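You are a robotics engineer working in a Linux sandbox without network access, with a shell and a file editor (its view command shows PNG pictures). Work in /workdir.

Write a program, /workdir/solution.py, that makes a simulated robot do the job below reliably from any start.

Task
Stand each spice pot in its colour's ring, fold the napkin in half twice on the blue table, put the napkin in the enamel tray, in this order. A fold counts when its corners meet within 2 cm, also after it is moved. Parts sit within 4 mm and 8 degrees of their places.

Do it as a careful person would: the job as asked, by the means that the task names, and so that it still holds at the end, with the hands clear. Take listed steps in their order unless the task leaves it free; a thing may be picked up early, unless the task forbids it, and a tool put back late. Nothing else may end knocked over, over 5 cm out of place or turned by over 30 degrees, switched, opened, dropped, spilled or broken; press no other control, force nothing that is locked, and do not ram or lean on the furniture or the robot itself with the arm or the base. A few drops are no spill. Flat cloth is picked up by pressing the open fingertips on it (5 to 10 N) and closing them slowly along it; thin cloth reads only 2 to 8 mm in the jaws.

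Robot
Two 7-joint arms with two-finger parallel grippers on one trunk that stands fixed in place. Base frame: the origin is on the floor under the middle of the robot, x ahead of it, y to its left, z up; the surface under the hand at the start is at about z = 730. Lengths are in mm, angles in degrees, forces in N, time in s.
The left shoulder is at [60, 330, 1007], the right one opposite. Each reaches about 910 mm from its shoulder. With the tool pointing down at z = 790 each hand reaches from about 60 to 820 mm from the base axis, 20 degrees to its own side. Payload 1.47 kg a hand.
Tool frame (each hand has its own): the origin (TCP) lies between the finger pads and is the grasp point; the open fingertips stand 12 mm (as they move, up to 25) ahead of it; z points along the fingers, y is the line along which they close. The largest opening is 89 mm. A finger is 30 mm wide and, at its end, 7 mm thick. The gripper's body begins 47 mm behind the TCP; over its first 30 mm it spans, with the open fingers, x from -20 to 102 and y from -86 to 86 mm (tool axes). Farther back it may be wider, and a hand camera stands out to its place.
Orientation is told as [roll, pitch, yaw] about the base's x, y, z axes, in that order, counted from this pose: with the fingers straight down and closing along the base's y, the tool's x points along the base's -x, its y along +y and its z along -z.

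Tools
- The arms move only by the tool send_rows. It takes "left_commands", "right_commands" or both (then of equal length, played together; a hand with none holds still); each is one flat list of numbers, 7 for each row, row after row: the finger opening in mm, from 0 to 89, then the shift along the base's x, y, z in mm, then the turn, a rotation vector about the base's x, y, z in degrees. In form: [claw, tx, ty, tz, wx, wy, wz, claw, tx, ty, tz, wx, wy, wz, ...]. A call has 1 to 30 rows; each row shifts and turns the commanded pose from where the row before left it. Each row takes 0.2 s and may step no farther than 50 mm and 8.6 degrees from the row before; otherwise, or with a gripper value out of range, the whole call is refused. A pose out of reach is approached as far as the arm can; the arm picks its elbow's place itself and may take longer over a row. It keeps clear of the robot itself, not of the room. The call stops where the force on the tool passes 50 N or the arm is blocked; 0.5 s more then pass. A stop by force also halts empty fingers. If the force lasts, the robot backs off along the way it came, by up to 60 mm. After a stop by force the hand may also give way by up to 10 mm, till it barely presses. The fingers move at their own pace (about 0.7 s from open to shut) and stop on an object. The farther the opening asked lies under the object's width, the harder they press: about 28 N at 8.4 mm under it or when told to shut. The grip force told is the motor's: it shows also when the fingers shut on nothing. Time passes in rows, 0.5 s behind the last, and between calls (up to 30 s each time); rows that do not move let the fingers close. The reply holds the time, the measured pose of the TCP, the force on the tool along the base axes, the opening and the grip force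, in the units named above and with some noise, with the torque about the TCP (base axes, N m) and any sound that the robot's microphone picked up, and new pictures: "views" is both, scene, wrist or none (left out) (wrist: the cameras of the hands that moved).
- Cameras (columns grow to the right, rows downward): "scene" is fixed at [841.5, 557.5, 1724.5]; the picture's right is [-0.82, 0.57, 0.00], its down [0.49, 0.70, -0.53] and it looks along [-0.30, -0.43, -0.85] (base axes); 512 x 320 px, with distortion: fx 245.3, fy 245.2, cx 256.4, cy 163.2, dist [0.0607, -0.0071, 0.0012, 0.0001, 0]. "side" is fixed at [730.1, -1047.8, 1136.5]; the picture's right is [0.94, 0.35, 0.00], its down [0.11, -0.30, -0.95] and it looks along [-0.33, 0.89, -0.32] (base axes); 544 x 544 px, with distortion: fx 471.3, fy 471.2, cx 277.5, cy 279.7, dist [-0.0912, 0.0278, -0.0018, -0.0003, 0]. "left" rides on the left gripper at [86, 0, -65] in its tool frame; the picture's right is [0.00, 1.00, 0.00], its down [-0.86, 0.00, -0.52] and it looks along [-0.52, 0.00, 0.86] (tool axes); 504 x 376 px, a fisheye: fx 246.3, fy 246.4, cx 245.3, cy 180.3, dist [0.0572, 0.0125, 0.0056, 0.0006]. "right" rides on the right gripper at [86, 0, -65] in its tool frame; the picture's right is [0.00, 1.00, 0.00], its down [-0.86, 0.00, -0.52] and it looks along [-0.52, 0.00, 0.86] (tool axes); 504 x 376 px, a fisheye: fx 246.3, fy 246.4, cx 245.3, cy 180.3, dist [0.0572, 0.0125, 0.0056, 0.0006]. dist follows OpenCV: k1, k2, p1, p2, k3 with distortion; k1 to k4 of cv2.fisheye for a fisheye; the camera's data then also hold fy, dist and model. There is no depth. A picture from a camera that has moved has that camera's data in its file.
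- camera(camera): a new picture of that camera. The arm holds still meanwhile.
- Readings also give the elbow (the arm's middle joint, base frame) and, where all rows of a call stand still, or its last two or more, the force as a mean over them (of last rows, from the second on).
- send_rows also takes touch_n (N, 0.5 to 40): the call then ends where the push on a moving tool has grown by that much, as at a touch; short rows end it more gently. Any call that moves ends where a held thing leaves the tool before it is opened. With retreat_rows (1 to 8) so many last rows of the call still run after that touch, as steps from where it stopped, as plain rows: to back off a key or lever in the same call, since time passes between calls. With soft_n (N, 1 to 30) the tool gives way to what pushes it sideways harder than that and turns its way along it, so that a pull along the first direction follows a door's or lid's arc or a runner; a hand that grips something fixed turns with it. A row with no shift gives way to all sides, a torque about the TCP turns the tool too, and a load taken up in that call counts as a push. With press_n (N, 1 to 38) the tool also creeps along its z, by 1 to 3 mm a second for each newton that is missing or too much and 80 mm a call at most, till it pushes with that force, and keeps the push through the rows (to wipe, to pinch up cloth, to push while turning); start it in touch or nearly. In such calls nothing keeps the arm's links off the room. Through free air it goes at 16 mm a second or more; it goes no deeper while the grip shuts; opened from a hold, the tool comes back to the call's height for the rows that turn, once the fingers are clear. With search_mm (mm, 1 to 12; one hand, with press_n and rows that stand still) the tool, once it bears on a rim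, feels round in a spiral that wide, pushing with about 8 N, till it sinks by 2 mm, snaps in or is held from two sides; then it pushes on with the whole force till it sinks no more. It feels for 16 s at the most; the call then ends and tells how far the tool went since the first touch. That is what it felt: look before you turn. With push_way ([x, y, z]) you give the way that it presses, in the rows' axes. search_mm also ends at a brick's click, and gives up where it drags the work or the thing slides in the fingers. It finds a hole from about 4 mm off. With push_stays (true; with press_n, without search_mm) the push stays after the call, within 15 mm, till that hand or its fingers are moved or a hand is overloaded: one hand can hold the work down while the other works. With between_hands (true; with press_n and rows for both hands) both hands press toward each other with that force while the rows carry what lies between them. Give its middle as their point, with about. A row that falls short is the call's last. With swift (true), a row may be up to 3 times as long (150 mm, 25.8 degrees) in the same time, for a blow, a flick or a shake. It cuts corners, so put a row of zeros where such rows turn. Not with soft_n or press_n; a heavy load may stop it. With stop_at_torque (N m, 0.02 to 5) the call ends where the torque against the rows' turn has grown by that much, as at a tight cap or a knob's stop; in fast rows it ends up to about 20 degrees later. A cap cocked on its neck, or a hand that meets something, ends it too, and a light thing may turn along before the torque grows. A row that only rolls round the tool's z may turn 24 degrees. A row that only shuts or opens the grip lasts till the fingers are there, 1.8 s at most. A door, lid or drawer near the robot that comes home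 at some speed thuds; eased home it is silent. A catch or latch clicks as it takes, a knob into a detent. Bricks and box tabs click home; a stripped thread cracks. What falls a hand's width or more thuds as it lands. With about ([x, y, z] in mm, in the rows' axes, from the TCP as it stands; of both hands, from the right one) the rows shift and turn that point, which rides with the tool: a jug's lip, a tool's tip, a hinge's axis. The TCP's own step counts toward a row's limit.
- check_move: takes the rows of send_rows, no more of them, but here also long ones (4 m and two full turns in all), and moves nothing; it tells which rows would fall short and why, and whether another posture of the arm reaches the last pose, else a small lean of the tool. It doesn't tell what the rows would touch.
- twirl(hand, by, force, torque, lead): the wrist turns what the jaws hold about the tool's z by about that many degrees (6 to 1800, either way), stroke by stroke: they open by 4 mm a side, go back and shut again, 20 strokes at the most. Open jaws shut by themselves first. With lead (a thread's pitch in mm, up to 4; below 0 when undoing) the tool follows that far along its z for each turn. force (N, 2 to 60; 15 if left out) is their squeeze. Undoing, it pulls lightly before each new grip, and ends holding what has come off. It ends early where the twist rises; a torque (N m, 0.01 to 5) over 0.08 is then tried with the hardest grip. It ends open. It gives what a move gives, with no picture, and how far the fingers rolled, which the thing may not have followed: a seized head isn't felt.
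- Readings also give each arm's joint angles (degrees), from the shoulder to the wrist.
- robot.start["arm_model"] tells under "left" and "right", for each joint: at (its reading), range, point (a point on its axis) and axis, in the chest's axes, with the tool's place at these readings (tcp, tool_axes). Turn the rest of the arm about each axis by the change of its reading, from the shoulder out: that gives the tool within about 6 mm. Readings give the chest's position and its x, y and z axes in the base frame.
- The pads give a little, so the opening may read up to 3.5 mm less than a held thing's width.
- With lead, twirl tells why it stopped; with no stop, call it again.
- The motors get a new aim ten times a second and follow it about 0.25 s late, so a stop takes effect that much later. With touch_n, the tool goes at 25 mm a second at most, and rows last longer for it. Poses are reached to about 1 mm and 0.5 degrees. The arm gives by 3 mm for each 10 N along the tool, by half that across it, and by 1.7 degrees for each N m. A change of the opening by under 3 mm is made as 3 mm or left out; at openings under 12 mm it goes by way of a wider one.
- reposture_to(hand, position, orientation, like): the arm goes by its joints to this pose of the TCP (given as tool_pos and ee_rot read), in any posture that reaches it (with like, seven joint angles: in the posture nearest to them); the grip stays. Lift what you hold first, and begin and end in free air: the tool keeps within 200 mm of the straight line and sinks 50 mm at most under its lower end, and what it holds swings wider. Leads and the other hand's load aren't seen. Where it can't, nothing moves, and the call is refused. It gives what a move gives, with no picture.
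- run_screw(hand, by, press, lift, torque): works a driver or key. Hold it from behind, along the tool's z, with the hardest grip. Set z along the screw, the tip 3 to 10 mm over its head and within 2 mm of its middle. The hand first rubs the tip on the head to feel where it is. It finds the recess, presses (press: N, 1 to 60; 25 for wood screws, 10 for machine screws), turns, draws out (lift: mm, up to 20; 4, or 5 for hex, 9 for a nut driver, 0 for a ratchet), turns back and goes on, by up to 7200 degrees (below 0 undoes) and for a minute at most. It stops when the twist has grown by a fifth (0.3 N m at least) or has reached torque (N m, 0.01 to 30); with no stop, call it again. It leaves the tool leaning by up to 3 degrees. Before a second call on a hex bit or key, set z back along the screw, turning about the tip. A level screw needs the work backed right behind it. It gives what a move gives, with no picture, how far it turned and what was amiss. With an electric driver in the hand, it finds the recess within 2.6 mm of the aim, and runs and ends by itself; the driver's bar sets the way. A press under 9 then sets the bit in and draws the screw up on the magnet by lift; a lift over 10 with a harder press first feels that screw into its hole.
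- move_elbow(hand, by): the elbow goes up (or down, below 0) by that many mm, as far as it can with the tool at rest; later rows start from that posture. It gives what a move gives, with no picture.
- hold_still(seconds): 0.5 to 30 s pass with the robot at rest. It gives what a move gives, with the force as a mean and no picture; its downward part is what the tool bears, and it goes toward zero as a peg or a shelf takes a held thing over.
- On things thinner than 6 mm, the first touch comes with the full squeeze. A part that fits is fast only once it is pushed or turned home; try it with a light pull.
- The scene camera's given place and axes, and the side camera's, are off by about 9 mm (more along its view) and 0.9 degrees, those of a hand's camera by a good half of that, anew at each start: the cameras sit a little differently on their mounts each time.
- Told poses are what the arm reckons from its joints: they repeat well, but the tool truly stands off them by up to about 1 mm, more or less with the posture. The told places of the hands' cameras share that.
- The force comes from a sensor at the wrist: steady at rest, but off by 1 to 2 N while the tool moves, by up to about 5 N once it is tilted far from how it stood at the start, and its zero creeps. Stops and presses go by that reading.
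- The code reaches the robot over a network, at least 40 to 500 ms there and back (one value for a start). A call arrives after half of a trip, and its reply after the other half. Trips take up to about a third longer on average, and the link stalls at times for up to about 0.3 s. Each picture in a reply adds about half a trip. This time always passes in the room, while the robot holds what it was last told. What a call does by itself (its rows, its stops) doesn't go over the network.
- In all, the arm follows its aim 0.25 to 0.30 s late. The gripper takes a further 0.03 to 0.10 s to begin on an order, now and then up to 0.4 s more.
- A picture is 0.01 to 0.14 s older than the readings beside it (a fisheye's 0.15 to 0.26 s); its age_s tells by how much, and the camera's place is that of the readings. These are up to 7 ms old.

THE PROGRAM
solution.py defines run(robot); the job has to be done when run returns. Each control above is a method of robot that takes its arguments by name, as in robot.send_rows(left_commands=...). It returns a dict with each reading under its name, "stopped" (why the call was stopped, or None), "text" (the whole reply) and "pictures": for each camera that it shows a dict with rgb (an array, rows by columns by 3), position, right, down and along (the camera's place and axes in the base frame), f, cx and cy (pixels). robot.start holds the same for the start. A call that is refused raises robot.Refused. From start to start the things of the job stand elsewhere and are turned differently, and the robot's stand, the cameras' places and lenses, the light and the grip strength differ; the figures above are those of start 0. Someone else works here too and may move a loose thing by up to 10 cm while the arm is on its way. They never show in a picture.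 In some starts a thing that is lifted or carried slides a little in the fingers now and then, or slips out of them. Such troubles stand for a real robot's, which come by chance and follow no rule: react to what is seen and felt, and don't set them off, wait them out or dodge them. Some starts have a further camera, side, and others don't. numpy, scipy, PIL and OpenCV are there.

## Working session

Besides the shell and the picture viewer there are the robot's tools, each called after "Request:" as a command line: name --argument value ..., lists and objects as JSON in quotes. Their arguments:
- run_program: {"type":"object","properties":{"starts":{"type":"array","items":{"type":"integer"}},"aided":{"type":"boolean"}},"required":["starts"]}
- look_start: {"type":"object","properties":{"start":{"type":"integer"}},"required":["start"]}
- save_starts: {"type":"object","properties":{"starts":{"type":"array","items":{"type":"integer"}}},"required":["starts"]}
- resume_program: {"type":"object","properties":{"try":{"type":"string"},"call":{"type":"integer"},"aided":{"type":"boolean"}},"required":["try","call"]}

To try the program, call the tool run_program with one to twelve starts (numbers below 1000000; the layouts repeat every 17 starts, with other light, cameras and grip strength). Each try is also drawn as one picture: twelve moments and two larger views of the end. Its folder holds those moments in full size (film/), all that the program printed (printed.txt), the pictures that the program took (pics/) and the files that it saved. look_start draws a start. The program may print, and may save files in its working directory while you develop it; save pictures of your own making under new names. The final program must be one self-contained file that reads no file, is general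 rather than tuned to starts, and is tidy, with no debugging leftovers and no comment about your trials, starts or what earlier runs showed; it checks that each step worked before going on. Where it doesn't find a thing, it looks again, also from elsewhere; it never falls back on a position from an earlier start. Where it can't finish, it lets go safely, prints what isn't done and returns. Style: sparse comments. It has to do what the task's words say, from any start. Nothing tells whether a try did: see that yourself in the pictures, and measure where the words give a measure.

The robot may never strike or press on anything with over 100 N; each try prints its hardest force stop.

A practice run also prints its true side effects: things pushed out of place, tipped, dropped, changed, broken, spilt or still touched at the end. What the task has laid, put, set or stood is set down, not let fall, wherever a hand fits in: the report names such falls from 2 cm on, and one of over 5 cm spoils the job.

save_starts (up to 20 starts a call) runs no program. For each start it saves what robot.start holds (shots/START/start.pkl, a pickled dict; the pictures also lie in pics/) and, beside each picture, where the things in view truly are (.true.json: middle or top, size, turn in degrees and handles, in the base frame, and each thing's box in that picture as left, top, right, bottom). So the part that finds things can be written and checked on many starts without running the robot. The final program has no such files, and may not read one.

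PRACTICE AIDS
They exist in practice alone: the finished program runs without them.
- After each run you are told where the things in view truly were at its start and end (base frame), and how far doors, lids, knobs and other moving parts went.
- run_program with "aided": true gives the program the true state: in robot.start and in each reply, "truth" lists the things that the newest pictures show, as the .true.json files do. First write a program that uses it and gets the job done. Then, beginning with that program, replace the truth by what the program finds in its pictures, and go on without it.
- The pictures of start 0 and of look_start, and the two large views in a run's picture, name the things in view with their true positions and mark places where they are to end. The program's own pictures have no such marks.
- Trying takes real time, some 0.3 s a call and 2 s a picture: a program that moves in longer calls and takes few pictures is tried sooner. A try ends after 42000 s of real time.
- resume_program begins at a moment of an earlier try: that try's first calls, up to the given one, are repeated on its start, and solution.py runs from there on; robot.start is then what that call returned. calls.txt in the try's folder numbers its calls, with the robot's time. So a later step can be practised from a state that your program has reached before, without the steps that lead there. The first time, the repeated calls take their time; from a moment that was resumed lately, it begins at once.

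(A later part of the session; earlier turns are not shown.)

```bash
cd /workdir && cat m2_sight.py m5_linen.py; cat xp.py; cat w.sh cl.sh last.sh oo.sh pl.sh
```

```text
# Tints are log(red / green), log(blue / green) and half the log of the brightness, all against the blue table's.
COLOURS = {"purple": (0.6, 0.55, 0), "black": (0.16, -0.02, -0.35), "blue": (-0.2, 0.42, -0.1),
           "green": (-0.48, -0.5, -0.15), "red": (1.05, -0.09, -0.15), "orange": (0.71, -0.66, -0.05),
           "white": (0.18, -0.1, 0.25), "yellow": (0.36, -1.0, 0)}
GROUNDS = {"table": (0, 0, 0), "shade": (0, 0, -0.17), "teal": (-0.45, -0.12, -0.1), "wood": (0.45, -0.22, -0.35)}
NAMES = [*COLOURS, *GROUNDS]
CAMERA = np.array([86.0, 0, -65])


def circle(count):
    return way(np.arange(count) * 360 / count).T


def sample(image, pixels):
    """The image at these (column, row) places."""
    flat = np.float32(pixels).reshape(-1, 2)
    grid = np.resize(flat, (len(flat) // 1000 + 1, 1000, 2))
    values = cv2.remap(image, grid, None, cv2.INTER_LINEAR, borderMode=cv2.BORDER_REPLICATE)
    return values.reshape(-1, *image.shape[2:])[:len(flat)].reshape(pixels.shape[:-1] + image.shape[2:])


class View:
    """A hand camera's picture. `mount` corrects the camera's told place and axes."""

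    def __init__(self, picture, mount, gap):
        self.picture, self.image = picture, picture["rgb"].astype(np.float32)
        self.focal, self.centre = np.array([picture["f"], picture["fy"]]), np.array([picture["cx"], picture["cy"]])
        self.angles = np.linspace(0, np.pi, 1000)
        self.radii = self.angles * np.polyval([*picture["dist"][::-1], 1], self.angles ** 2)
        self.told = np.array([picture[k] for k in ("right", "down", "along")], float).T
        self.names = None
        self.aim(np.zeros(6))
        self.clear = self.unhidden(gap)
        self.aim(mount)
        light = np.log(cv2.GaussianBlur(self.image, (0, 0), 0.8) + 8)
        tint = np.dstack([light[..., 0] - light[..., 1], light[..., 2] - light[..., 1], light.mean(-1) / 2])
        blue = (self.clear > 0) & (abs(tint[..., 0] + 0.22) < 0.16) & (abs(tint[..., 1] - 0.18) < 0.12)
        self.tint = tint - np.median(tint[blue | ~blue.any()], 0)

    def aim(self, mount):
        self.place, self.axes = self.picture["position"] + self.told @ mount[:3], self.told @ turn(mount[3:])

    def unhidden(self, gap):
        """1 where the picture shows neither the open gripper nor the lens's rim."""
        rows, columns = np.indices(self.image.shape[:2])
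        clear = np.uint8((np.hypot(columns - self.centre[0], rows - self.centre[1]) < 1.17 * self.focal[0]) & (rows < 325))
        tool = self.told @ np.array([[0, 1, 0], [-0.857, 0, -0.515], [-0.515, 0, 0.857]])
        for side in (-1, 1) * (gap > 10):
            outline = [(gap / 2 - 4, reach_of_tips(gap) + 4), (gap / 2 + 13, reach_of_tips(gap) + 4), (gap / 2 - 8, -47),
                       (gap / 2 + 32, -25), (95, -47)]
            corners = [[x, side * y, z] for x in (-20, 20) for y, z in outline] - CAMERA
            cv2.fillConvexPoly(clear, cv2.convexHull(np.int32(self.pixels(self.place + corners @ tool.T))), 0)
        clear[[0, -1]] = clear[:, [0, -1]] = 0
        return clear.astype(np.float32)

    def pixels(self, points):
        local = (points - self.place) @ self.axes
        aside = np.hypot(local[..., 0], local[..., 1]) + 1e-9
        radius = np.interp(np.arctan2(aside, local[..., 2]), self.angles, self.radii)
        return local[..., :2] * (radius / aside)[..., None] * self.focal + self.centre

    def ground(self, pixels, z):
        """Where these pixels' rays meet the height z."""
        flat = (pixels - self.centre) / self.focal
        radius = np.hypot(flat[..., 0], flat[..., 1])[..., None] + 1e-9
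        angle = np.interp(radius, self.radii, self.angles)
        rays = np.concatenate([flat * np.sin(angle) / radius, np.cos(angle)], -1) @ self.axes.T
        return self.place[:2] + rays[..., :2] * (z - self.place[2]) / np.minimum(rays[..., 2:], -0.05)

    def read(self, image, places, z):
        """What an image of this view shows at these places of the height z."""
        return sample(image, self.pixels(np.concatenate([places, np.full_like(places[..., :1], z, float)], -1)))

    def sees(self, places, z):
        return self.read(self.clear, places, z) > 0.99

    def paint(self, colour):
        """1 where the picture is nearer to this colour than to any other."""
        if self.names is None:
            tints = [*COLOURS.values(), *GROUNDS.values()]
            self.names = np.argmin([((self.tint - np.float32(t)) ** 2).sum(-1) for t in tints], 0)
        return (self.names == NAMES.index(colour)) * self.clear

    def snap(self, points, normals, reach=2.5):
        """The shift that lays these outline points on the picture's edges."""
        steps, shift = np.arange(-reach, reach + 0.1, 0.25), np.zeros(2)
        smooth = cv2.GaussianBlur(self.image, (0, 0), 0.7)
        for _ in range(2):
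            lines = points[:, None] + shift + normals[:, None] * steps[:, None]
            slope = np.linalg.norm(sample(smooth, lines + 0.7 * normals[:, None]) - sample(smooth, lines - 0.7 * normals[:, None]), axis=-1)
            peak = np.maximum(slope - 0.6 * slope.max(1, keepdims=True), 1e-6)
            offset, weight = peak @ steps / peak.sum(1), np.minimum(slope.max(1) / 15, 1) * sample(self.clear, points)
            shift += least_squares(lambda s: np.r_[weight * (normals @ s - offset), 0.1 * s], [0, 0], loss="cauchy", f_scale=0.5).x
        return shift


def grid(reach, step):
    line = np.arange(-(reach // step), reach // step + 1) * step
    return np.stack(np.meshgrid(line, line, indexing="ij"), -1)


def spot_filter(radius, width, step):
    """Averages over a ring; over a disc if `radius` is 0."""
    kernel = np.float32(abs(np.linalg.norm(grid(radius + width + step, step), axis=-1) - radius) <= width)
    return kernel / kernel.sum()


class Eyes:
    """The hands' cameras, and a map of where they have seen the bare table."""

    def __init__(self, rig):
        self.rig, self.mount = rig, {h: np.zeros(6) for h in HANDS}
        self.places = grid(900, 5)[70:-70] + [650, -50]
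        self.bare, self.seen = np.zeros((2, *self.places.shape[:2]), bool)

    def view(self, hand):
        return View(self.rig.robot.camera(camera=hand)["pictures"][hand], self.mount[hand], self.rig.gap(hand))

    def look(self, hand, target, distance, twist=0, slant=19, tilt=0):
        """A view of `target`, which lies `slant` degrees off the fingers' line; None if the hand cannot get there."""
        rig, out = self.rig, self.rig.bearing(hand, target)
        offset = CAMERA + distance * np.array([-np.sin(np.radians(slant)), 0, np.cos(np.radians(slant))])
        for lean in (0, 10, -10, 20, 30, -20, 40, 50, 60):
            axes = facing(out + twist, lean, out) @ turn([0, tilt, 0])
            place = target - axes @ offset
            if place[2] > TABLE + 125 and rig.flies(hand, place, axes):
                return self.view(hand) if rig.fly(hand, place, axes) else None
        return None

    def chart(self, view):
        tint = view.read(view.tint, self.places, TABLE)
        near = np.linalg.norm(self.places - view.place[:2], axis=-1) < 1.4 * (view.place[2] - TABLE)
        seen = near & view.sees(self.places, TABLE)
        self.seen |= seen
        self.bare |= seen & (np.hypot(tint[..., 0], tint[..., 1]) < 0.1) & (abs(tint[..., 2]) < 0.25)

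    def room(self, places, small=0):
        """How far these places are from anything but bare table and things under `small` across."""
        blocked = ~self.bare
        if small:
            blocked = cv2.morphologyEx(np.uint8(blocked), cv2.MORPH_OPEN, np.uint8(spot_filter(0, small / 2, 5) > 0)) > 0
        room = np.float32(5 * ndi.distance_transform_edt(~blocked))
        return sample(room, ((places - self.places[0, 0]) / 5)[..., ::-1])
NAPKIN, PITCH, STRIPE = 340, 40, 10
TRAY, RIM, TRAY_FLOOR = 118, TABLE + 24, TABLE + 4


class Tray:
    """Its middle, and the heading from the wall that the left hand takes toward that middle."""

    def __init__(self, centre, angle):
        self.centre, self.angle = np.asarray(centre, float), angle

    def toward(self, direction):
        return way(heading(direction) - wrap(heading(direction) - self.angle, 90))

    def handle(self, z, opening=None):
        return at(self.centre - (TRAY - 1.5) * way(self.angle), z), facing(self.angle + 90), opening

    def inset(self, places):
        """How far inside the walls these places lie."""
        return TRAY - np.abs((places - self.centre) @ np.array([way(self.angle), way(self.angle + 90)]).T).max(-1)

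    def rim(self):
        """Points on the straight parts of the rim's outer edge, and their outward normals."""
        normals = np.repeat(way(self.angle + 90 * np.arange(4)).T, 11, 0)
        return self.centre + TRAY * normals + np.tile(np.linspace(-95, 95, 11), 4)[:, None] * across(normals.T).T, normals


def find_tray(view, guess, reach):
    """The tray within `reach` of the guess, or None."""
    places = guess.centre + grid(reach + 180, 3)
    tint, seen = view.read(view.tint, places, RIM), view.sees(places, RIM)
    warmth = tint[..., 0] - tint[..., 1]
    pale, bare = (np.float32(np.where(seen, m, 0.5)) for m in ((warmth > 0.2) & (warmth < 0.55), warmth < 0.2))
    best, offsets = (0, None), grid(175, 3)
    for angle in guess.angle + np.arange(-45, 45, 3):
        inset = Tray([0, 0], angle).inset(offsets)
        bands = [np.float32(abs(inset - depth) < 4) for depth in (5, -6)]
        fit = np.prod([cv2.filter2D(m, -1, band / band.sum())[60:-60, 60:-60] for m, band in zip((pale, bare), bands)], 0)
        if fit.max() > best[0]:
            best = fit.max(), Tray(places[60:-60, 60:-60].reshape(-1, 2)[fit.argmax()], angle)
    print("   ## tray fit", round(float(best[0]), 2))
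    return settle_tray(view, best[1]) if best[0] > 0.45 else None


def settle_tray(view, tray):
    steps = np.arange(-6, 6.1, 0.5)
    for _ in range(2):
        points, normals = tray.rim()
        tint = view.read(view.tint, points[:, None] + normals[:, None] * steps[:, None], RIM)
        warm = np.clip((tint[..., 0] - tint[..., 1] - 0.1) / 0.2, 0, 1)
        edges = points + normals * (12 * warm.mean(1) - 6)[:, None]
        clear = np.maximum(warm[:, 0] - warm[:, -1], 0) * view.sees(points, RIM)
        start = np.r_[tray.centre, tray.angle, 0]
        misses = lambda p: np.r_[(Tray(p[:2], p[2]).inset(edges) - p[3]) * clear, (p - start) * [0.1, 0.1, 0.1, 2]]
        pose = least_squares(misses, start, loss="cauchy").x
        tray = Tray(pose[:2], pose[2])
    return tray


def find_napkin(view, middle, reach, allowed, z=TABLE + 2, warmth=0.28, least=2000):
    """The napkin at the `allowed` places round `middle`, as if it lay at the height z; or None."""
    places = middle + grid(reach, 1)
    tint, seen = view.read(view.tint, places, z), view.sees(places, z)
    possible = seen & allowed(places) & (abs(tint[..., 1] + 0.1) < 0.3)
    red = ndi.binary_opening(possible & (tint[..., 0] > 0.58), iterations=2)
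    cloth = possible & (tint[..., 0] - tint[..., 1] > warmth) & (ndi.distance_transform_edt(~red) < 19)
    labels, _ = ndi.label(ndi.binary_opening(cloth, iterations=2))
    counts = np.bincount(labels[red], minlength=2)[1:]
    return Napkin(places, tint[..., 0], ndi.binary_fill_holes(labels == 1 + counts.argmax()), seen) if counts.max() > least else None


class Napkin:
    """What a view shows of the napkin, on a grid of millimetres."""

    def __init__(self, places, red, mask, seen):
        self.places, self.red, self.mask = places, red, mask
        self.area, self.middle = mask.sum() / NAPKIN ** 2, places[mask].mean(0)
        self.whole = ndi.binary_erosion(seen, iterations=3)[mask].all()
        line = max(cv2.findContours(np.uint8(mask), cv2.RETR_EXTERNAL, cv2.CHAIN_APPROX_NONE)[0], key=len)[:, 0]
        self.outline = places[line[:, 1], line[:, 0]]

    def covers(self, places):
        return sample(np.float32(self.mask), (places - self.places[0, 0])[..., ::-1])

    def extreme(self, direction):
        reach = self.outline @ unit(direction)
        return np.average(self.outline, 0, np.exp(reach - reach.max())) + 2.5 * unit(direction)

    def corners(self):
        """Near left, far left, far right, near right."""
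        angle = wrap(cv2.minAreaRect(np.float32(self.outline))[2], 90)
        return np.array([self.extreme(way(angle + a)) for a in (135, 45, -45, -135)])

    def stripes(self, spot, angle, spread=20):
        """Clarity and wave vector of the stripes round `spot` that follow each other about along `angle`, and a point on one."""
        near = self.mask & (np.linalg.norm(self.places - spot, axis=-1) < 48)
        offsets, red = (self.places[near] - spot)[::3], self.red[near][::3]
        weights = np.exp(-(offsets ** 2).sum(1) / (2 * 26 ** 2))
        white = np.average(red, 0, weights) - red
        waves = np.array([way(angle + a) / pitch for a in range(-spread, spread + 1, 2) for pitch in range(PITCH - 5, PITCH + 3)])
        sums = np.exp(2j * np.pi * waves @ offsets.T) @ (weights * white) / np.sqrt(weights @ white ** 2 * weights.sum())
        k = np.abs(sums).argmax()
        return abs(sums[k]), waves[k], spot + waves[k] * np.angle(sums[k]) / (2 * np.pi * waves[k] @ waves[k])

    def stack(self, inward, hems=(0, 0), expected=(10, 10)):
        """The corner from which both ways `inward` lead: the outline's, and the top layer's as its stripes tell.

        `hems` say how far from the edges the first stripes lie. Also gives the stripes' clarity."""
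        tip = self.extreme(-inward.sum(0))
        near = self.outline[np.linalg.norm(self.outline - tip, axis=1) < 45] @ inward.T
        low, short = np.percentile(near, 4, axis=0) - 2, np.array(expected, float)
        for _ in range(2):
            spot = (low + np.maximum(short, 0) + 42) @ inward
            clarity, waves, points = map(np.array, zip(*(self.stripes(spot, heading(d)) for d in inward)))
            phases = (waves * (points - low @ inward)).sum(1) * PITCH - hems
            short = np.linalg.solve(PITCH * waves @ inward.T, expected + wrap(phases - expected, PITCH))
        top = low + short
        for k in (0, 1):
            strip = near[near[:, k] < top[k] - 5]
            if short[k] > 11 and len(strip) > 5:
                low[1 - k] = np.percentile(strip[:, 1 - k], 4) - 2
        return low @ inward, top @ inward, clarity.min()

    def flat(self):
        corners = self.corners()
        return self.area > 0.92 and np.linalg.norm(corners - np.roll(corners, 1, 0), axis=1).min() > NAPKIN - 28

    def points(self):
        """The outline's sharp points, each with how much it looks like one of the napkin's own corners."""
        found, patch = [], grid(40, 4).reshape(-1, 2)
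        patch = patch[np.linalg.norm(patch, axis=1) < 42]
        tips = [self.extreme(d) for d in circle(36)]
        for point in sorted(tips, key=lambda p: self.covers(p + patch).mean()):
            if all(norm(point - other) > 60 for _, other in found):
                cloth = self.covers(point + patch)
                inward = unit(cloth @ patch)
                sides = [self.stripes(point + 45 * inward, heading(inward) + a, 30) for a in (-45, 45)]
                wedge = np.all([patch @ wave > 0 for _, wave, _ in sides], 0)
                overlap = (wedge * cloth).sum() / np.maximum(wedge, cloth).sum()
                found.append((overlap * min(sides[0][0], sides[1][0], 0.38) / 0.38, point))
        return found

    def hold(self, corner, inward):
        """The place and closing direction nearest to a corner at which both fingers stand on the cloth."""
        spots, choices = corner + grid(66, 2).reshape(-1, 2), []
        for twist in (0, -12, 12, -25, 25, -40, 40):
            closing = way(heading(inward) + twist)
            fingers = [[side * depth * closing + w * across(closing) for depth in (23, 31) for w in (-10, 0, 10)] for side in (-1, 1)]
            cover = self.covers(spots[:, None] + np.reshape(fingers, (-1, 2))).mean(1)
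            cost = np.linalg.norm(spots - corner, axis=1) + abs(twist) / 4 + 150 * (1 - cover)
            choices.append((cost.min(), spots[cost.argmin()], closing))
        return min(choices, key=lambda choice: choice[0])[1:]
from spy import *
import re
class X:
    def __init__(s,robot):
        s.S=Spy(robot); s.g=Rig(s.S); s.cl=Cloth(s.g); s.e=Eyes(s.g); s.S.camera(camera='scene'); s.P=[(0,3),(1,3),(2,3)]
    def C(s): return np.array(s.S.T['napkin']['own_corners'])
    def note(s,tag,wrist=False):
        s.S.camera(camera='scene'); C=s.C(); t=s.S.T['napkin']
        print('   ##',tag,'c3',C[3].astype(int).tolist(),[(C[a]-C[b]).astype(int).tolist() for a,b in s.P],'max',round(np.linalg.norm(C[:,None]-C,axis=2).max()) if len(s.P)>2 else '','top',t['top_z'],'gaps',s.g.gap('left'),s.g.gap('right'))
        if wrist:
            for h in HANDS: s.S.camera(camera=h)
    def look(s,c,d=300):
        g=s.g; g.rest('right'); g.rise(['left']); g.grip(['left'],88); return s.e.look('left',at(c,TABLE),d,-g.bearing('left',c),26)
    def mounts(s,name):
        import re
        L=[np.array(m.split(),float) for m in re.findall(r'## cal \d+ \[([^\]]*)\]',open(f'/workdir/runs/{name}/log.txt').read())]
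        s.e.mount={'right':L[-2],'left':L[-1]}
    def nap(s,d=300,z=732):
        t=s.S.T; c=np.array(t['napkin']['centre'][:2]); xn=t['blue table']['top'][0]-430; tr=ttray(s.S); v=s.look(c,d); st=np.array(t['spice stand']['centre'][:2])
        if tr.inset(c)>0: return find_napkin(v,c,220,lambda P:tr.inset(P)>3,738,0.5)
        return find_napkin(v,c,260,lambda P:(P[...,0]>xn+4)&(tr.inset(P)<-3)&(np.linalg.norm(P-st,axis=-1)>85))
    def scoop(s,ends,inward,deep,force,step,side=14,rise=0,pace=6,out=11,slide=0):
        rig,cl=s.g,s.cl; along=unit(ends[0]-ends[1]); pins=[end-SIDE[h]*side*along+deep*inward for h,end in zip(HANDS,ends)]
        angles,opening=[heading(along),heading(-along)],deep+out
        def pose(k,width):
            st=step-np.interp(width,[14,(deep+14)/2,deep-4],[0,rise,0]); lean=np.degrees(np.arcsin(st/(max(width,16)+7)))
            return tips(pins[k]-inward*(width/2+slide*(opening-width)),step-st/2,angles[k],width,lean,heading(inward))
        cl.hover([p-inward*opening/2 for p in pins],angles,opening)
        rig.move({h:[(pose(k,opening)[0]+UP*(731+d),pose(k,opening)[1],opening) for d in (40,3)] for k,h in enumerate(HANDS)})
        if force>10: rig.rows({h:[[opening,*STILL]]*3 for h in HANDS},press_n=8)
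        rig.rows({h:[[opening,*STILL]]*4 for h in HANDS},press_n=force)
        widths=np.linspace(opening,16,int(round((opening-16)/pace))+1); rows={h:[] for h in HANDS}
        for k,hand in enumerate(HANDS):
            for wide,narrow in zip(widths,widths[1:]):
                (p,R,_),(q,Q,_)=pose(k,wide),pose(k,narrow); rows[hand].append([narrow,*(q-p),*Rotation.from_matrix(Q@R.T).as_rotvec(degrees=True)])
            drift=(pose(k,10)[0]-pose(k,16)[0])*[1,1,0]; rows[hand]+=[[0,*drift,0,0,0]]*2+[[0,*STILL]]*6
        rig.rows(rows,press_n=force)
        rig.rows({h:[[0,0,0,1.8*force/9,0,0,0]]*4+[[0,*STILL]]*3 for h in HANDS})
    def over(s,h,spot,closing):
        g=s.g; out=g.bearing(h,spot); a=out+wrap(heading(closing)+90-out,180)
        g.rise([h],850); assert g.swing(h,*tips(spot,840,a)[:2]); return a
    def jog(s,h,fence,inward,start,shift,floor,step,force=8):
        g=s.g; a=s.over(h,fence+inward*start/2,inward)
        def pose(w): return tips(fence+inward*w/2,floor+step/2,a,w,np.degrees(np.arcsin(step/(w+7))),heading(inward))
        g.move({h:[(pose(start)[0]+UP*d,pose(start)[1],start) for d in (40,4)]})
        g.rows({h:[[start,*STILL]]*5},press_n=force); ws=np.linspace(start,start-shift,int(max(shift//3.2,1))+1)
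        g.rows({h:[[b,*(pose(b)[0]-pose(a_)[0]),*Rotation.from_matrix(pose(b)[1]@pose(a_)[1].T).as_rotvec(degrees=True)] for a_,b in zip(ws,ws[1:])]+[[ws[-1],*STILL]]*4},press_n=force)
        g.rows({h:[[ws[-1],0,0,dz,0,0,0] for dz in (10,30,30)]})
    def nudge(s,h,spot,closing,shift,floor,wide=46,force=8,lift=6,unforce=8):
        g=s.g; a=s.over(h,spot,closing)
        g.move({h:[tips(spot,floor+z,a,wide) for z in (40,4)]}); g.rows({h:[[wide,*STILL]]*4},press_n=force)
        ws=np.linspace(wide,16,6); g.rows({h:[[b,0,0,reach_of_tips(b)-reach_of_tips(a_),0,0,0] for a_,b in zip(ws,ws[1:])]+[[0,*STILL]]*8},press_n=force)
        g.rows({h:[[0,0,0,1.8,0,0,0]]*4+[[0,*STILL]]*3}); s.note('  pinched')
        g.move({h:[tips(spot,floor+lift,a),tips(spot+shift,floor+lift,a),tips(spot+shift,floor+1,a)]},step=8); s.note('  moved')
        g.rows({h:[[0,*STILL]]*3},press_n=unforce); ws=[0,*np.linspace(12,wide,7)]
        g.rows({h:[[b,0,0,reach_of_tips(b)-reach_of_tips(a_),0,0,0] for a_,b in zip(ws,ws[1:])]+[[wide,*STILL]]*3},press_n=unforce)
        g.rows({h:[[wide,0,0,dz,0,0,0] for dz in (10,30,30)]})
    def pinch2(s,spots,angles,wide,force,floor=734,pace=6):
        g,cl=s.g,s.cl; cl.hover(spots,angles,wide)
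        g.move({h:[tips(p,floor+z,a,wide) for z in (40,4)] for h,p,a in zip(HANDS,spots,angles)})
        if force>10: g.rows({h:[[wide,*STILL]]*3 for h in HANDS},press_n=8)
        g.rows({h:[[wide,*STILL]]*4 for h in HANDS},press_n=force)
        ws=np.linspace(wide,16,int((wide-16)/pace)+1); g.rows({h:[[b,0,0,reach_of_tips(b)-reach_of_tips(a_),0,0,0] for a_,b in zip(ws,ws[1:])]+[[0,*STILL]]*8 for h in HANDS},press_n=force)
        g.rows({h:[[0,0,0,1.8*force/9,0,0,0]]*4+[[0,*STILL]]*3 for h in HANDS})
    def unpinch(s,wide,force=8,d=(0,0)):
        g=s.g; g.rows({h:[[0,*STILL]]*3 for h in HANDS},press_n=force); ws=[0,*np.linspace(14,wide,int((wide-14)/6)+1)]
        g.rows({h:[[b,*(np.array(d)*(b-a_)/2),reach_of_tips(b)-reach_of_tips(a_),0,0,0] for a_,b in zip(ws,ws[1:])]+[[wide,*STILL]]*3 for h in HANDS},press_n=force)
        g.rows({h:[[wide,0,0,dz,0,0,0] for dz in (10,30,30)] for h in HANDS})
    def linen(s,name):
        from cloth_driver import watch
        s.mounts(name); t=s.S.T; L=Linen(s.g,s.e,np.array(t['spice stand']['centre'][:2])); top=t['blue table']['top']
        L.edge,L.left=top[0]-430,top[1]+640; L.tray=L.home=ttray(s.S); L.hems=10+SIGNS*[4.6,-4.6]
        L.centre=np.array(re.search(r'## plan.*\[(.*)\]',open(f'/workdir/runs/{name}/log.txt').read())[1].split(),float); watch(s.S,L); return L
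grep -E "${1:-##|>|Err| W }" $(./last.sh)/log.txt | sed 's/   ## //; s/, /,/g; s/  */ /g' | cut -c1-170
n=${2:-$(./last.sh | sed 's/_start.*//; s/.*runs.//')}; for d in runs/${n}_start*; do echo "== ${d##*/}"; grep -E "${1:-## (napkin|hems|stack|true #|offs|Err|TROUBLE)|Trouble|Error|REFUSED|>}" $d/log.txt | sed 's/   ## //; s/np.float64//g; s/, /,/g; s/  */ /g' | cut -c1-150; done
ls -d /workdir/runs/* | tail -1
n=$(./last.sh | sed 's/_start.*//'); for d in ${n}_start*; do echo "== ${d##*/}"; grep -E "${1:-NAP (hang|free)|span|gaps|>|REF|Error|##}" $d/log.txt | cut -c1-170; done
n=${1:-$(./last.sh | sed 's/_start.*//')}; for d in ${n}_start*; do echo "== ${d##*/}"; grep -E "##|Error|heard|REFUSED" $d/log.txt | grep -vE "stand \[| cal " | sed 's/   ## //' | sed -E 's/np.float[0-9]+//g; s/([0-9]\.[0-9][0-9])[0-9]+/\1/g; s/between/b/; s/depth/d/; s/seated/s/; s/ +/ /g; s/pot [a-z]+ ([0-9.]+) \[[^]]*\] ([0-9.]+) [-0-9.]+ [0-9]+/p \1 \2/' | tr '\n' ' ' | sed -E "s/--- [a-z]+ p [0-9.]+ [0-9.]+ b [0-9.]+ [0-9.]+ d -?[0-4]\.[0-9]+ s [0-9.]+ [0-5]\.[0-9] /ok /g" | cut -c1-${2:-2500}; echo; done
```

```bash
cd /workdir && cat m3_pots.py m4_spices.py; cat pots_driver.py
```

```text
POT_RADIUS, POT_HEIGHT, CAP = 15, 56, 21.5
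STAND, RING, RING_TOP, SEAT = 77, 18.5, TABLE + 26, TABLE + 11


def pot_outline(view, centre, axis, length=POT_HEIGHT):
    """Points on a pot's outline in the picture, and their outward normals."""
    first = unit(np.cross(axis, [1, 2, 3]))
    rim = centre + POT_RADIUS * circle(36) @ [first, np.cross(axis, first)]
    ends = view.pixels(np.vstack([rim + axis * length / 2, rim - axis * length / 2]))
    hull = cv2.convexHull(np.float32(ends))[:, 0]
    hull = np.vstack([hull, hull[:1]])
    run = np.r_[0, np.cumsum(np.linalg.norm(np.diff(hull, axis=0), axis=1))]
    points = np.stack([np.interp(np.linspace(0, run[-1], 48, endpoint=False), run, hull[:, k]) for k in (0, 1)], 1)
    normals = (np.roll(points, -1, 0) - np.roll(points, 1, 0))[:, ::-1] * [1, -1]
    return points, normals / np.linalg.norm(normals, axis=1, keepdims=True)


def outline_fit(view, colour, centres, axis, length=POT_HEIGHT):
    """How well a pot of this colour and axis fits at each of these middles."""
    middle = centres.mean(0)
    points, normals = pot_outline(view, middle, axis, length)
    points = points + (view.pixels(centres) - view.pixels(middle))[:, None]
    margin = max(2.2, 2.5 * view.focal[0] / norm(middle - view.place))
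    inner, outer, own = points - margin * normals, points + margin * normals, view.paint(colour)
    contrast = np.minimum(np.linalg.norm(sample(view.tint, inner) - sample(view.tint, outer), axis=-1) / 0.2, 1)
    return (contrast * (0.25 + 0.75 * sample(own, inner)) * (1 - sample(own, outer)) * sample(view.clear, inner)).mean(1)


def match_pot(view, colour, centre, axis, reach, length=POT_HEIGHT):
    """The best fit within `reach` of `centre`, at its height, and where that is."""
    centres = centre + np.insert(grid(reach, reach / 10).reshape(-1, 2), 2, 0, 1)
    scores = outline_fit(view, colour, centres, axis, length)
    return scores.max(), np.average(centres, 0, np.exp(100 * (scores - scores.max())))


def match_cap(view, colour, spot, floor, reach):
    """How well the cap of a pot that stands on `floor` fits near `spot`, and how far off it is."""
    score, centre = match_pot(view, colour, at(spot, floor + POT_HEIGHT - CAP / 2), UP, reach, CAP)
    return score, norm(centre[:2] - spot)


def settle_pot(view, centre, axis):
    for _ in range(2):
        centre = at(view.ground(view.pixels(centre) + view.snap(*pot_outline(view, centre, axis)), centre[2]), centre[2])
    return centre


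def pot_spots(view, colour, z):
    """Middles of the pot-sized patches of this colour."""
    places = view.place[:2] + grid(1.3 * (view.place[2] - z), 2)
    patch = view.read(view.paint(colour), places, z)
    depth = 2 * ndi.distance_transform_edt(cv2.GaussianBlur(patch, (0, 0), 1) > 0.5)
    labels, count = ndi.label(depth > 4)
    peaks = ndi.maximum_position(depth, labels, range(1, count + 1))
    return [places[p] for p in sorted(peaks, key=lambda p: -depth[p]) if 6 < depth[p] < 22][:8]


def rings_at(pose):
    """The rings' middles for the stand's x, y and turn."""
    return pose[:2] + np.vstack([[0, 0], 54 * way(pose[2] + np.arange(7) * 360 / 7).T])


def best_pose(maps, places, turns):
    """The stand's pose at which the rings' maps sum highest, and their mean there."""
    best, step, size = (-1, None), places[1, 0, 0] - places[0, 0, 0], len(places)
    maps = [np.pad(m, 40) for m in maps]
    for angle in turns:
        starts = 40 + np.int32(np.round(rings_at(np.array([0, 0, angle])) / step))
        total = sum(m[i:i + size, j:j + size] for m, (i, j) in zip(maps, starts)) / len(maps)
        if total.max() > best[0]:
            best = total.max(), np.r_[places.reshape(-1, 2)[total.argmax()], angle]
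    return best


def ring_points(view, middles):
    """Points on the crests of the rings near these middles, and how clear each is."""
    spokes, steps = circle(32), np.arange(-3.5, 3.6, 0.25)
    lines = middles[:, None, None] + spokes[:, None] * (RING + steps[:, None])
    light = view.read(cv2.GaussianBlur(view.image.max(-1), (0, 0), 0.6), lines, RING_TOP)
    height = light.max(-1) - np.maximum(light[..., 0], light[..., -1])
    crest = np.maximum(light - (light.max(-1) - 0.5 * height - 1e-3)[..., None], 0)
    points = middles[:, None] + spokes * (RING + crest @ steps / crest.sum(-1))[..., None]
    return points, np.minimum(height / 25, 1) * view.sees(points, RING_TOP)


def settle_stand(view, pose, weights=np.ones(8)):
    for _ in range(3):
        points, clear = ring_points(view, rings_at(pose))
        misses = lambda p: np.r_[((np.linalg.norm(points - rings_at(p)[:, None], axis=-1) - RING) * clear * weights[:, None]).ravel(),
                                 0.1 * (p - pose)]
        pose = least_squares(misses, pose, loss="cauchy", f_scale=0.4).x
    return pose


def empty_stand(view):
    """The empty stand's pose, its white ring the first of the outer ones, and its rings' colours; or None."""
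    places = view.place[:2] + grid(1.7 * (view.place[2] - RING_TOP), 2)
    light = view.read(np.log(view.image.max(-1) + 8), places, RING_TOP)
    crest = spot_filter(RING, 2, 2)
    ridge = cv2.filter2D(light, -1, crest) - np.maximum(*[cv2.filter2D(light, -1, spot_filter(r, 2, 2)) for r in (12, 24.5)])
    score, pose = best_pose([np.clip(ridge, 0, 0.15) * view.sees(places, RING_TOP)] * 8, places, np.arange(0, 51, 3))
    if score < 0.06 or not view.sees(pose[:2] + 76 * circle(12), RING_TOP).all():
        return None
    pose = settle_stand(view, pose)
    tints = np.median(view.read(view.tint, rings_at(pose)[:, None] + RING * circle(24), RING_TOP), 1)
    _, order = linear_sum_assignment(((tints[:, None] - list(COLOURS.values())) ** 2).sum(-1))
    colours = [NAMES[k] for k in order]
    first = max(colours.index("white"), 1)
    return pose + [0, 0, (first - 1) * 360 / 7], colours[:1] + colours[first:] + colours[1:first]


def calibrate(views, poses, fixed=None):
    """A camera's mount, the stand's pose and the worst view's misfit, from views of the empty stand."""
    values = np.r_[np.zeros(6), poses[0] if fixed is None else fixed]
    for _ in range(2):
        crests = [ring_points(view, rings_at(pose)) for view, pose in zip(views, poses)]
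        pixels = [v.pixels(np.insert(points, 2, RING_TOP, -1)) for v, (points, _) in zip(views, crests)]

        def misses(values):
            middles, out = rings_at(values[6:] if fixed is None else fixed)[:, None], []
            for view, pixel, (_, clear) in zip(views, pixels, crests):
                view.aim(values[:6])
                out.append((np.linalg.norm(view.ground(pixel, RING_TOP) - middles, axis=-1) - RING) * clear)
            return np.r_[np.arcsinh(np.ravel(out)), values[:3] * 0.5, values[3:6] * 6]

        values = least_squares(misses, values).x
        poses = [values[6:]] * len(views)
        errors = misses(values)[:-6].reshape(len(views), -1)
    return values[:6], values[6:], np.sqrt((errors ** 2).mean(1)).max()


def find_stand(view, colours, filled):
    """The stand's pose by the colours of its rings and of the pots in them, or None."""
    places = view.place[:2] + grid(1.5 * (view.place[2] - RING_TOP), 2)
    maps = [cv2.filter2D(view.read(view.paint(c), places, z), -1, spot_filter(*shape, 2)) for c in colours
            for z, shape in [(SEAT + POT_HEIGHT, (0, 12)) if c in filled else (RING_TOP, (RING, 2))]]
    score, pose = best_pose(maps, places, range(0, 360, 3))
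    return pose if score > 0.45 else None


def find_pot(view, colour, allowed, lying=False):
    """The best fit of an upright or lying pot of this colour at an allowed place: its score and middle."""
    best, z = (0, None), TABLE + (POT_RADIUS if lying else POT_HEIGHT / 2)
    for spot in filter(allowed, pot_spots(view, colour, 2 * z - TABLE)):
        for axis in np.insert(circle(24)[:12], 2, 0, 1) if lying else [UP]:
            _, centre = match_pot(view, colour, at(spot, z), axis, 25 if lying else 20)
            best = max(best, match_pot(view, colour, centre, axis, 5), key=lambda fit: fit[0])
    return best


def fit_pot(views, colour, spot):
    """Score, middle and axis of a pot near `spot`: flat or upright on the table, or else anyhow on something."""
    def fit(spot, reach, step, lean, angle, floors):
        axis = -facing(angle, lean)[:, 2]
        rise = POT_HEIGHT / 2 * axis[2] + POT_RADIUS * norm(axis[:2])
        centres = np.vstack([np.insert(spot[:2] + grid(reach, step).reshape(-1, 2), 2, floor + rise, 1) for floor in floors])
        scores = np.mean([outline_fit(view, colour, centres, axis) for view in views], 0)
        centre = np.average(centres, 0, np.exp(100 * (scores - scores.max())))
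        return scores.max() - 0.12 * (floors[0] > TABLE), centre, axis, lean, angle, floors

    raised = range(SEAT, TABLE + 47, 5)
    poses = [(0, 0, [TABLE]), (0, 0, raised)] + [(90, a, floors) for a in range(0, 180, 15) for floors in ([TABLE], raised)]
    poses += [(lean, angle, raised) for lean in (35, 65) for angle in range(0, 360, 24)]
    _, centre, _, lean, angle, floors = max((fit(spot, 30, 4, *pose) for pose in poses), key=lambda f: f[0])
    fits = [fit(centre, 5, 1, lean, angle + twist, floors) for twist in range(-15, 16, 3)]
    weights = np.exp([50 * f[0] for f in fits])
    return max(f[0] for f in fits), *(np.average([f[k] for f in fits], 0, weights) for k in (1, 2))


def holes(view, centre, axis):
    """How clearly the end that `axis` points to shows the cap's six holes."""
    first = unit(np.cross(axis, [1, 2, 3]))
    rings = grid(3, 0.5).reshape(-1, 1, 2) + 8.5 * circle(36)
    tints = sample(view.tint, view.pixels(centre + axis * POT_HEIGHT / 2 + rings @ [first, np.cross(axis, first)]))
    waves = np.linalg.norm(np.fft.rfft(tints, axis=1), axis=-1)
    return (waves[:, 6] - waves[:, [4, 5, 7, 8]].max(1)).max()
GRIP = POT_HEIGHT - 10
SURVEY = [(430, -250), (700, -250), (700, -580), (400, -580), (430, 50), (700, 50)]


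class Spices:
    """The right hand stands the pots in their rings."""

    def __init__(self, rig, eyes):
        self.rig, self.eyes = rig, eyes
        self.stand, self.colours, self.filled, self.spots = None, None, set(), {}

    def sight_stand(self):
        for spot in SURVEY:
            view = self.eyes.look("right", at(spot, TABLE), 360)
            found = view and empty_stand(view)
            if found:
                self.stand, self.colours = found
                return
        raise Trouble("the spice stand was not found")

    def views_of_stand(self, hand, looks):
        views = filter(None, (self.eyes.look(hand, at(self.stand, RING_TOP), *look) for look in looks))
        return [(view, found[0]) for view in views if (found := empty_stand(view))]

    def calibrate(self):
        """Finds the stand, and from several views of it how the cameras truly sit on the hands."""
        rig, eyes = self.rig, self.eyes
        for _ in range(3):
            rig.rest("left")
            self.sight_stand()
            seen = self.views_of_stand("right", [(300, -50, 28), (190, -125, 17), (190, -35, 17), (190, 55, 17),
                                                 (210, 135, 17), (300, 40, 5)])
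            if len(seen) < 3:
                continue
            eyes.mount["right"], self.stand, misfit = calibrate(*zip(*seen))
            print("   ## cal", len(seen), eyes.mount["right"], self.stand, misfit)
            rig.rest("right")
            seen = self.views_of_stand("left", [(330, 0, 5), (260, 0, 25), (330, -70, 19), (330, 70, 19)])
            if misfit < 0.8 and seen:
                eyes.mount["left"], _, misfit = calibrate(*zip(*seen), fixed=self.stand)
                print("   ## cal", len(seen), eyes.mount["left"], misfit)
                if misfit < 1.5:
                    return rig.rest("left")
        raise Trouble("the cameras could not be checked against the spice stand")

    def track_stand(self, view, colour=None):
        """Notes the stand's pose; tells whether the view shows it."""
        pose = view and find_stand(view, self.colours, self.filled)
        if pose is not None:
            weights = [(c not in self.filled) * (1 + (c == colour)) for c in self.colours]
            self.stand = settle_stand(view, pose, np.array(weights))
        print("   ## stand", self.stand, pose)
        return pose is not None

    def seek_stand(self):
        need(any(self.track_stand(self.eyes.look("right", at(spot, TABLE), 330)) for spot in [self.stand, *SURVEY]),
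             "the spice stand was not found again")

    def ring(self, colour):
        return rings_at(self.stand)[self.colours.index(colour)]

    def loose(self, spot):
        return norm(spot - self.stand[:2]) > STAND + 8 and self.eyes.room(spot, small=90) > 0

    def survey(self):
        """Views of the whole of the right hand's part of the table."""
        views = list(filter(None, (self.eyes.look("right", at(spot, TABLE), 360) for spot in SURVEY)))
        for view in views:
            self.eyes.chart(view)
        return views

    def approach(self, colour):
        """The heading and lean of the hand that leave its fingers most room round this pot."""
        spot, out = self.spots[colour], self.rig.bearing("right", self.spots[colour])
        choices = []
        for twist in range(-90, 91, 15):
            fingers = spot + np.array([[x, y] for x in (-15, 0, 15) for y in (-36, -25, 25, 36)]) @ [way(out + twist), way(out + twist + 90)]
            room = min(self.room(fingers, colour), 18)
            choices += [(abs(twist) / 30 + abs(lean) / 3 - room, out + twist, lean) for lean in (0, 10, 20, 30, 40)]
        for _, angle, lean in sorted(choices):
            if self.rig.flies("right", at(spot, TABLE + GRIP), facing(angle, lean)):
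                return angle, lean
        raise Trouble(f"the {colour} pot is out of reach")

    def room(self, places, colour):
        """How far these places are from the other pots and from all large things."""
        others = [np.linalg.norm(places - spot, axis=-1).min() - POT_RADIUS for c, spot in self.spots.items() if c != colour]
        return min([self.eyes.room(places, small=70).min(), *others])

    def holds(self):
        return 25 < self.rig.gap("right") < 33

    def let_go(self, opening=40):
        self.rig.grip(["right"], opening)
        self.rig.rise(["right"], HIGH)
        self.rig.grip(["right"], OPEN)

    def lift(self, colour):
        self.rig.grip(["right"], 20)
        need(self.holds() and self.rig.rise(["right"], HIGH) and self.holds(), f"the {colour} pot is not in the fingers")

    def take(self, colour):
        """Picks the upright pot up; gives the hand's lean."""
        rig = self.rig
        for _ in range(4):
            angle, lean = self.approach(colour)
            guess, axes = self.spots[colour], facing(angle, lean)
            need(rig.fly("right", at(guess - 30 * way(angle), TABLE + 130), axes), f"the hand could not get over the {colour} pot")
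            view = self.eyes.view("right")
            score, centre = find_pot(view, colour, self.loose)
            print("   ## pot", colour, round(score, 2), centre, round(find_pot(view, colour, self.loose, lying=True)[0], 2), angle, lean)
            need(score > max(0.45, find_pot(view, colour, self.loose, lying=True)[0]), f"the {colour} pot does not stand there")
            self.spots[colour] = spot = settle_pot(view, centre, UP)[:2]
            if norm(spot - guess) > 12:
                continue
            rig.move({"right": [(at(spot, TABLE + z), axes, 48) for z in (115, 90)]})
            if rig.go("right", at(spot, TABLE + GRIP), touch_n=4):
                score, centre = match_pot(self.eyes.view("right"), colour, at(spot, TABLE + POT_HEIGHT / 2), UP, 10)
                print("   ## between", round(score, 2), round(norm(centre[:2] - spot), 1))
                if score > 0.12 and norm(centre[:2] - spot) < 5.5:
                    self.lift(colour)
                    return lean
            self.let_go(48)
        raise Trouble(f"the {colour} pot could not be picked up")

    def carry(self, place, angle, lean):
        """Takes the held pot over `place`, the wrist turning through its middle."""
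        rig, here = self.rig, self.rig.place("right")
        middle = (here[:2] + place[:2]) / 2
        twists = [wrap(a - rig.bearing("right", p)) for a, p in ((heading(rig.axes("right")[:, 0]), here), (angle, place))]
        moved = rig.move({"right": [(at(middle, HIGH), facing(rig.bearing("right", middle) + np.mean(twists), lean)),
                                    (at(place, HIGH), facing(angle, lean))]}, step=30)
        need(moved and self.holds(), "a pot was lost on its way")

    def lower(self, place):
        """Lowers the held pot till it bears; tells how far above `place` the hand then is."""
        rig = self.rig
        rig.go("right", place + 80 * UP, step=25)
        rig.go("right", place - 7 * UP, touch_n=3)
        need(self.holds(), "a pot slipped from the fingers")
        return rig.place("right")[2] - place[2]

    def seated(self, colour, view):
        score, off = match_cap(view, colour, self.ring(colour), SEAT, 12)
        print("   ## seated", round(score, 2), round(off, 1))
        return score > 0.5 and off < 5.5

    def put(self, colour, lean):
        rig = self.rig
        for _ in range(4):
            ring, out = self.ring(colour), rig.bearing("right", self.stand)
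            angle = out + wrap(heading(ring - self.stand[:2]) + 90 - out, 180) * (colour != self.colours[0])
            self.carry(ring - (55 - lean) * way(angle), angle, lean)
            if not self.track_stand(self.eyes.view("right"), colour):
                self.seek_stand()
            elif norm(self.ring(colour) - ring) < 10:
                early = self.lower(at(self.ring(colour), SEAT + GRIP))
                print("   ## depth", early)
                if early > 4:
                    self.wiggle()
                    print("   ## wiggled", rig.place("right")[2] - SEAT - GRIP)
                if early > -5:
                    self.let_go()
                    need(self.seated(colour, self.eyes.view("right")), f"the {colour} pot does not stand in its ring")
                    return
                rig.rise(["right"], HIGH)
        raise Trouble(f"the {colour} pot did not go into its ring")

    def wiggle(self):
        """The pot bears early: on the rim, or on the floor because it has slid in the fingers. This seats it either way."""
        loop = np.vstack([[0, 0], 1.8 * circle(8), [1.8, 0], [0, 0]])
        rows = [[20, *step, 0, 0, 0, 0] for step in np.diff(loop, axis=0)]
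        self.rig.rows({"right": rows + [[20, *STILL]] * 8}, press_n=6, push_way=[0, 0, -1])

    def hints(self, colour):
        """Places where a strayed pot may be, the likeliest first."""
        if colour in self.spots:
            yield self.spots.pop(colour)
        fits = [find_pot(view, colour, self.loose, lying) for view in self.survey() for lying in (False, True)]
        score, centre = max(fits, key=lambda fit: fit[0])
        print("   ## hint", round(score, 2), centre)
        if score > 0.3:
            yield centre[:2]
        self.seek_stand()
        yield self.stand[:2]

    def locate(self, colour):
        """The middle and axis of a pot that may lie anyhow."""
        for hint in self.hints(colour):
            views = list(filter(None, (self.eyes.look("right", at(hint, TABLE + 20), 220, twist, 26) for twist in (-70, 70))))
            spots = [s for view in views[:1] for s in pot_spots(view, colour, TABLE + 35) if norm(s - hint) < 110]
            fits = [fit_pot(views, colour, spot) for spot in spots[:4]]
            score, centre, axis = max(fits, key=lambda fit: fit[0], default=(0, None, None))
            print("   ## located", colour, round(score, 2), centre, np.round(axis, 2).tolist() if spots else None, len(views))
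            if score > 0.5:
                return centre, axis
        raise Trouble(f"the {colour} pot was not found")

    def elbow_room(self, spot, angle, colour):
        """The room for standing up a pot that lies here along `angle`; none where the wrist could not do it."""
        out = spot - self.rig.arm["right"].shoulder[:2]
        if not 340 < norm(out) < 580 or abs(wrap(angle - heading(out) - 90, 180)) > 22:
            return 0
        return min(self.room(spot + np.arange(-100, 101, 25)[:, None] * way(angle), colour), 100)

    def bench(self, colour):
        """A free place and heading for a pot to lie."""
        shoulder = self.rig.arm["right"].shoulder[:2]
        choices = [(shoulder + radius * way(out), out + 90 + twist) for radius in (470, 420, 520, 380, 550)
                   for out in range(-40, 76, 5) for twist in (0, -12, 12)]
        return max(choices, key=lambda choice: self.elbow_room(*choice, colour))

    def shift(self, colour, centre, axis):
        """Takes a pot as it lies and sets it down at a free place: upright if it nearly is, else flat."""
        rig, rise = self.rig, np.degrees(np.arcsin(axis[2]))
        hold = centre + axis * 18 * axis[2]
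        choices = sorted((abs(roll) + lean, sign, lean, roll) for sign in (1, -1) for lean in (0, 10, 20, 30, 40)
                         for roll in (0, 10, -10, 20, -20))
        for _, sign, lean, roll in choices:
            axes, last = turn(roll * axis) @ facing(heading(sign * axis), lean), lean + sign * (90 * (rise > 50) - rise)
            place = hold - axes[:, 2] * (13 + abs(roll) / 3 + lean / 6) * norm(axis[:2])
            if -12 < last < 55 and rig.flies("right", place, axes):
                break
        else:
            raise Trouble(f"the {colour} pot lies out of reach")
        need(rig.fly("right", place + 85 * UP, axes), f"the hand could not get over the {colour} pot")
        rig.go("right", place + 60 * UP, opening=44)
        if not rig.go("right", place, touch_n=4):
            need(rig.place("right")[2] < place[2] + 7, f"the fingers did not get round the {colour} pot")
            rig.go("right", rig.place("right") + 2 * UP)
        offset = (centre - rig.place("right")) @ axes
        self.lift(colour)
        spot, angle = self.bench(colour)
        twist = wrap(heading(sign * axis) - rig.bearing("right", centre))
        angle = rig.bearing("right", spot) if rise > 50 else angle - 180 * (twist < 0)
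        place = at(spot, TABLE + (POT_HEIGHT / 2 if rise > 50 else POT_RADIUS)) - facing(angle, last) @ offset
        self.carry(place, angle, last)
        self.lower(place)
        self.let_go()
        self.spots[colour] = spot

    def stand_up(self, colour, centre, axis):
        """Takes a lying pot by its cap end and rolls it upright."""
        rig, ends = self.rig, []
        for end in (at(unit(axis[:2]), 0), -at(unit(axis[:2]), 0)):
            need(rig.fly("right", at(centre + 45 * end, TABLE + 85), facing(heading(end))), f"the hand could not get over the {colour} pot")
            view = self.eyes.view("right")
            score, seen = match_pot(view, colour, at(centre, TABLE + POT_RADIUS), end, 10)
            need(score > 0.3, f"the {colour} pot has rolled away")
            seen = settle_pot(view, seen, end)
            ends.append((holes(view, seen, end), heading(end), seen))
        print("   ## ends", ends)
        _, angle, _ = max(ends)
        hold = (ends[0][2] + ends[1][2])[:2] / 2 + 16 * way(angle)

        def pose(z, lean, opening=None):
            return at(hold, TABLE + z) - 17.5 * facing(angle, lean)[:, 2], facing(angle, lean), opening

        need(rig.fly("right", *pose(75, -20)[:2]) and rig.move({"right": [pose(55, -20, 46)]}), f"the hand could not get over the {colour} pot")
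        rig.move({"right": [pose(POT_RADIUS, -20)]}, touch_n=4)
        rig.grip(["right"], 20)
        rolled = self.holds() and rig.move({"right": [pose(40, -20), pose(58, 10), pose(60, 40), pose(58, 70)]}, step=12)
        rig.move({"right": [(rig.place("right") - (21 if rolled else 3) * UP,)]}, touch_n=3)
        rig.grip(["right"], 50)
        rig.move({"right": [(rig.place("right") + 50 * UP,), (at(hold, HIGH), facing(angle, 30)), (at(hold, HIGH), facing(angle), OPEN)]}, step=25)
        self.spots[colour] = hold

    def recover(self, colour):
        """Finds a strayed pot and leaves it upright on the table; tells whether it stands in its ring after all."""
        for _ in range(6):
            centre, axis = self.locate(colour)
            height = centre[2] - TABLE
            if axis[2] > 0.93 and norm(centre[:2] - self.ring(colour)) < 6 and height < 47:
                return True
            if axis[2] > 0.93 and self.loose(centre[:2]) and height < 35:
                self.spots[colour] = centre[:2]
                return False
            if axis[2] < 0.25 and height < 22 and self.elbow_room(centre[:2], heading(axis), colour) > 55:
                self.stand_up(colour, centre, axis)
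            else:
                self.shift(colour, centre, axis)
        raise Trouble(f"the {colour} pot could not be stood up")

    def unload(self, colour):
        """Leaves the hand empty and high."""
        if self.holds():
            self.rig.rise(["right"], HIGH)
            self.rig.go("right", at(self.bench(colour)[0], HIGH), step=30)
            self.rig.go("right", at(self.rig.place("right"), TABLE + 20), touch_n=3)
        self.let_go(max(self.rig.claw["right"], 40))

    def stand_pots(self):
        self.calibrate()
        views = self.survey()
        for colour in COLOURS:
            score, centre = max((find_pot(view, colour, self.loose) for view in views), key=lambda fit: fit[0])
            if score > 0.3:
                self.spots[colour] = centre[:2]
        todo, tries = sorted(COLOURS, key=lambda c: c != self.colours[0]), dict.fromkeys(COLOURS, 0)
        while todo:
            colour = todo.pop(0)
            print("   ## ---", colour)
            tries[colour] += 1
            try:
                if not ((tries[colour] > 1 or colour not in self.spots) and self.recover(colour)):
                    lean = self.take(colour)
                    del self.spots[colour]
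                    self.put(colour, lean)
                self.filled.add(colour)
            except Trouble as trouble:
                print("   ## TROUBLE", trouble)
                self.unload(colour)
                if tries[colour] < 6:
                    todo.insert(0 if tries[colour] < 3 else len(todo), colour)
        need(len(self.filled) == len(COLOURS), "not in their rings: " + ", ".join(c for c in COLOURS if c not in self.filled))
import sys,os; sys.path.insert(0,'/workdir')
from spy import *
def run(robot):
    S=Spy(robot); g=Rig(S); e=Eyes(g); sp=Spices(g,e); n=int(os.getcwd().split('start')[-1])
    if n>=300:
        rng=np.random.default_rng(n); drop=set(rng.choice(list(COLOURS),2,replace=False)); lower=sp.lower; put=sp.put
        def bad(colour,lean):
            if colour in drop:
                drop.discard(colour); p=sp.stand[:2]+rng.uniform(-60,60,2); sp.carry(p,g.bearing('right',p),lean); g.grip(['right'],50); print('   ## DROP'); raise Trouble('dropped')
            put(colour,lean)
        sp.put=bad
    rows=g.rows
    def lim(*a,**k):
        assert S.n<520,'too long'
        return rows(*a,**k)
    g.rows=lim
    sp.stand_pots()
    e.look('right',at(sp.stand,TABLE),260,0,8)
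```

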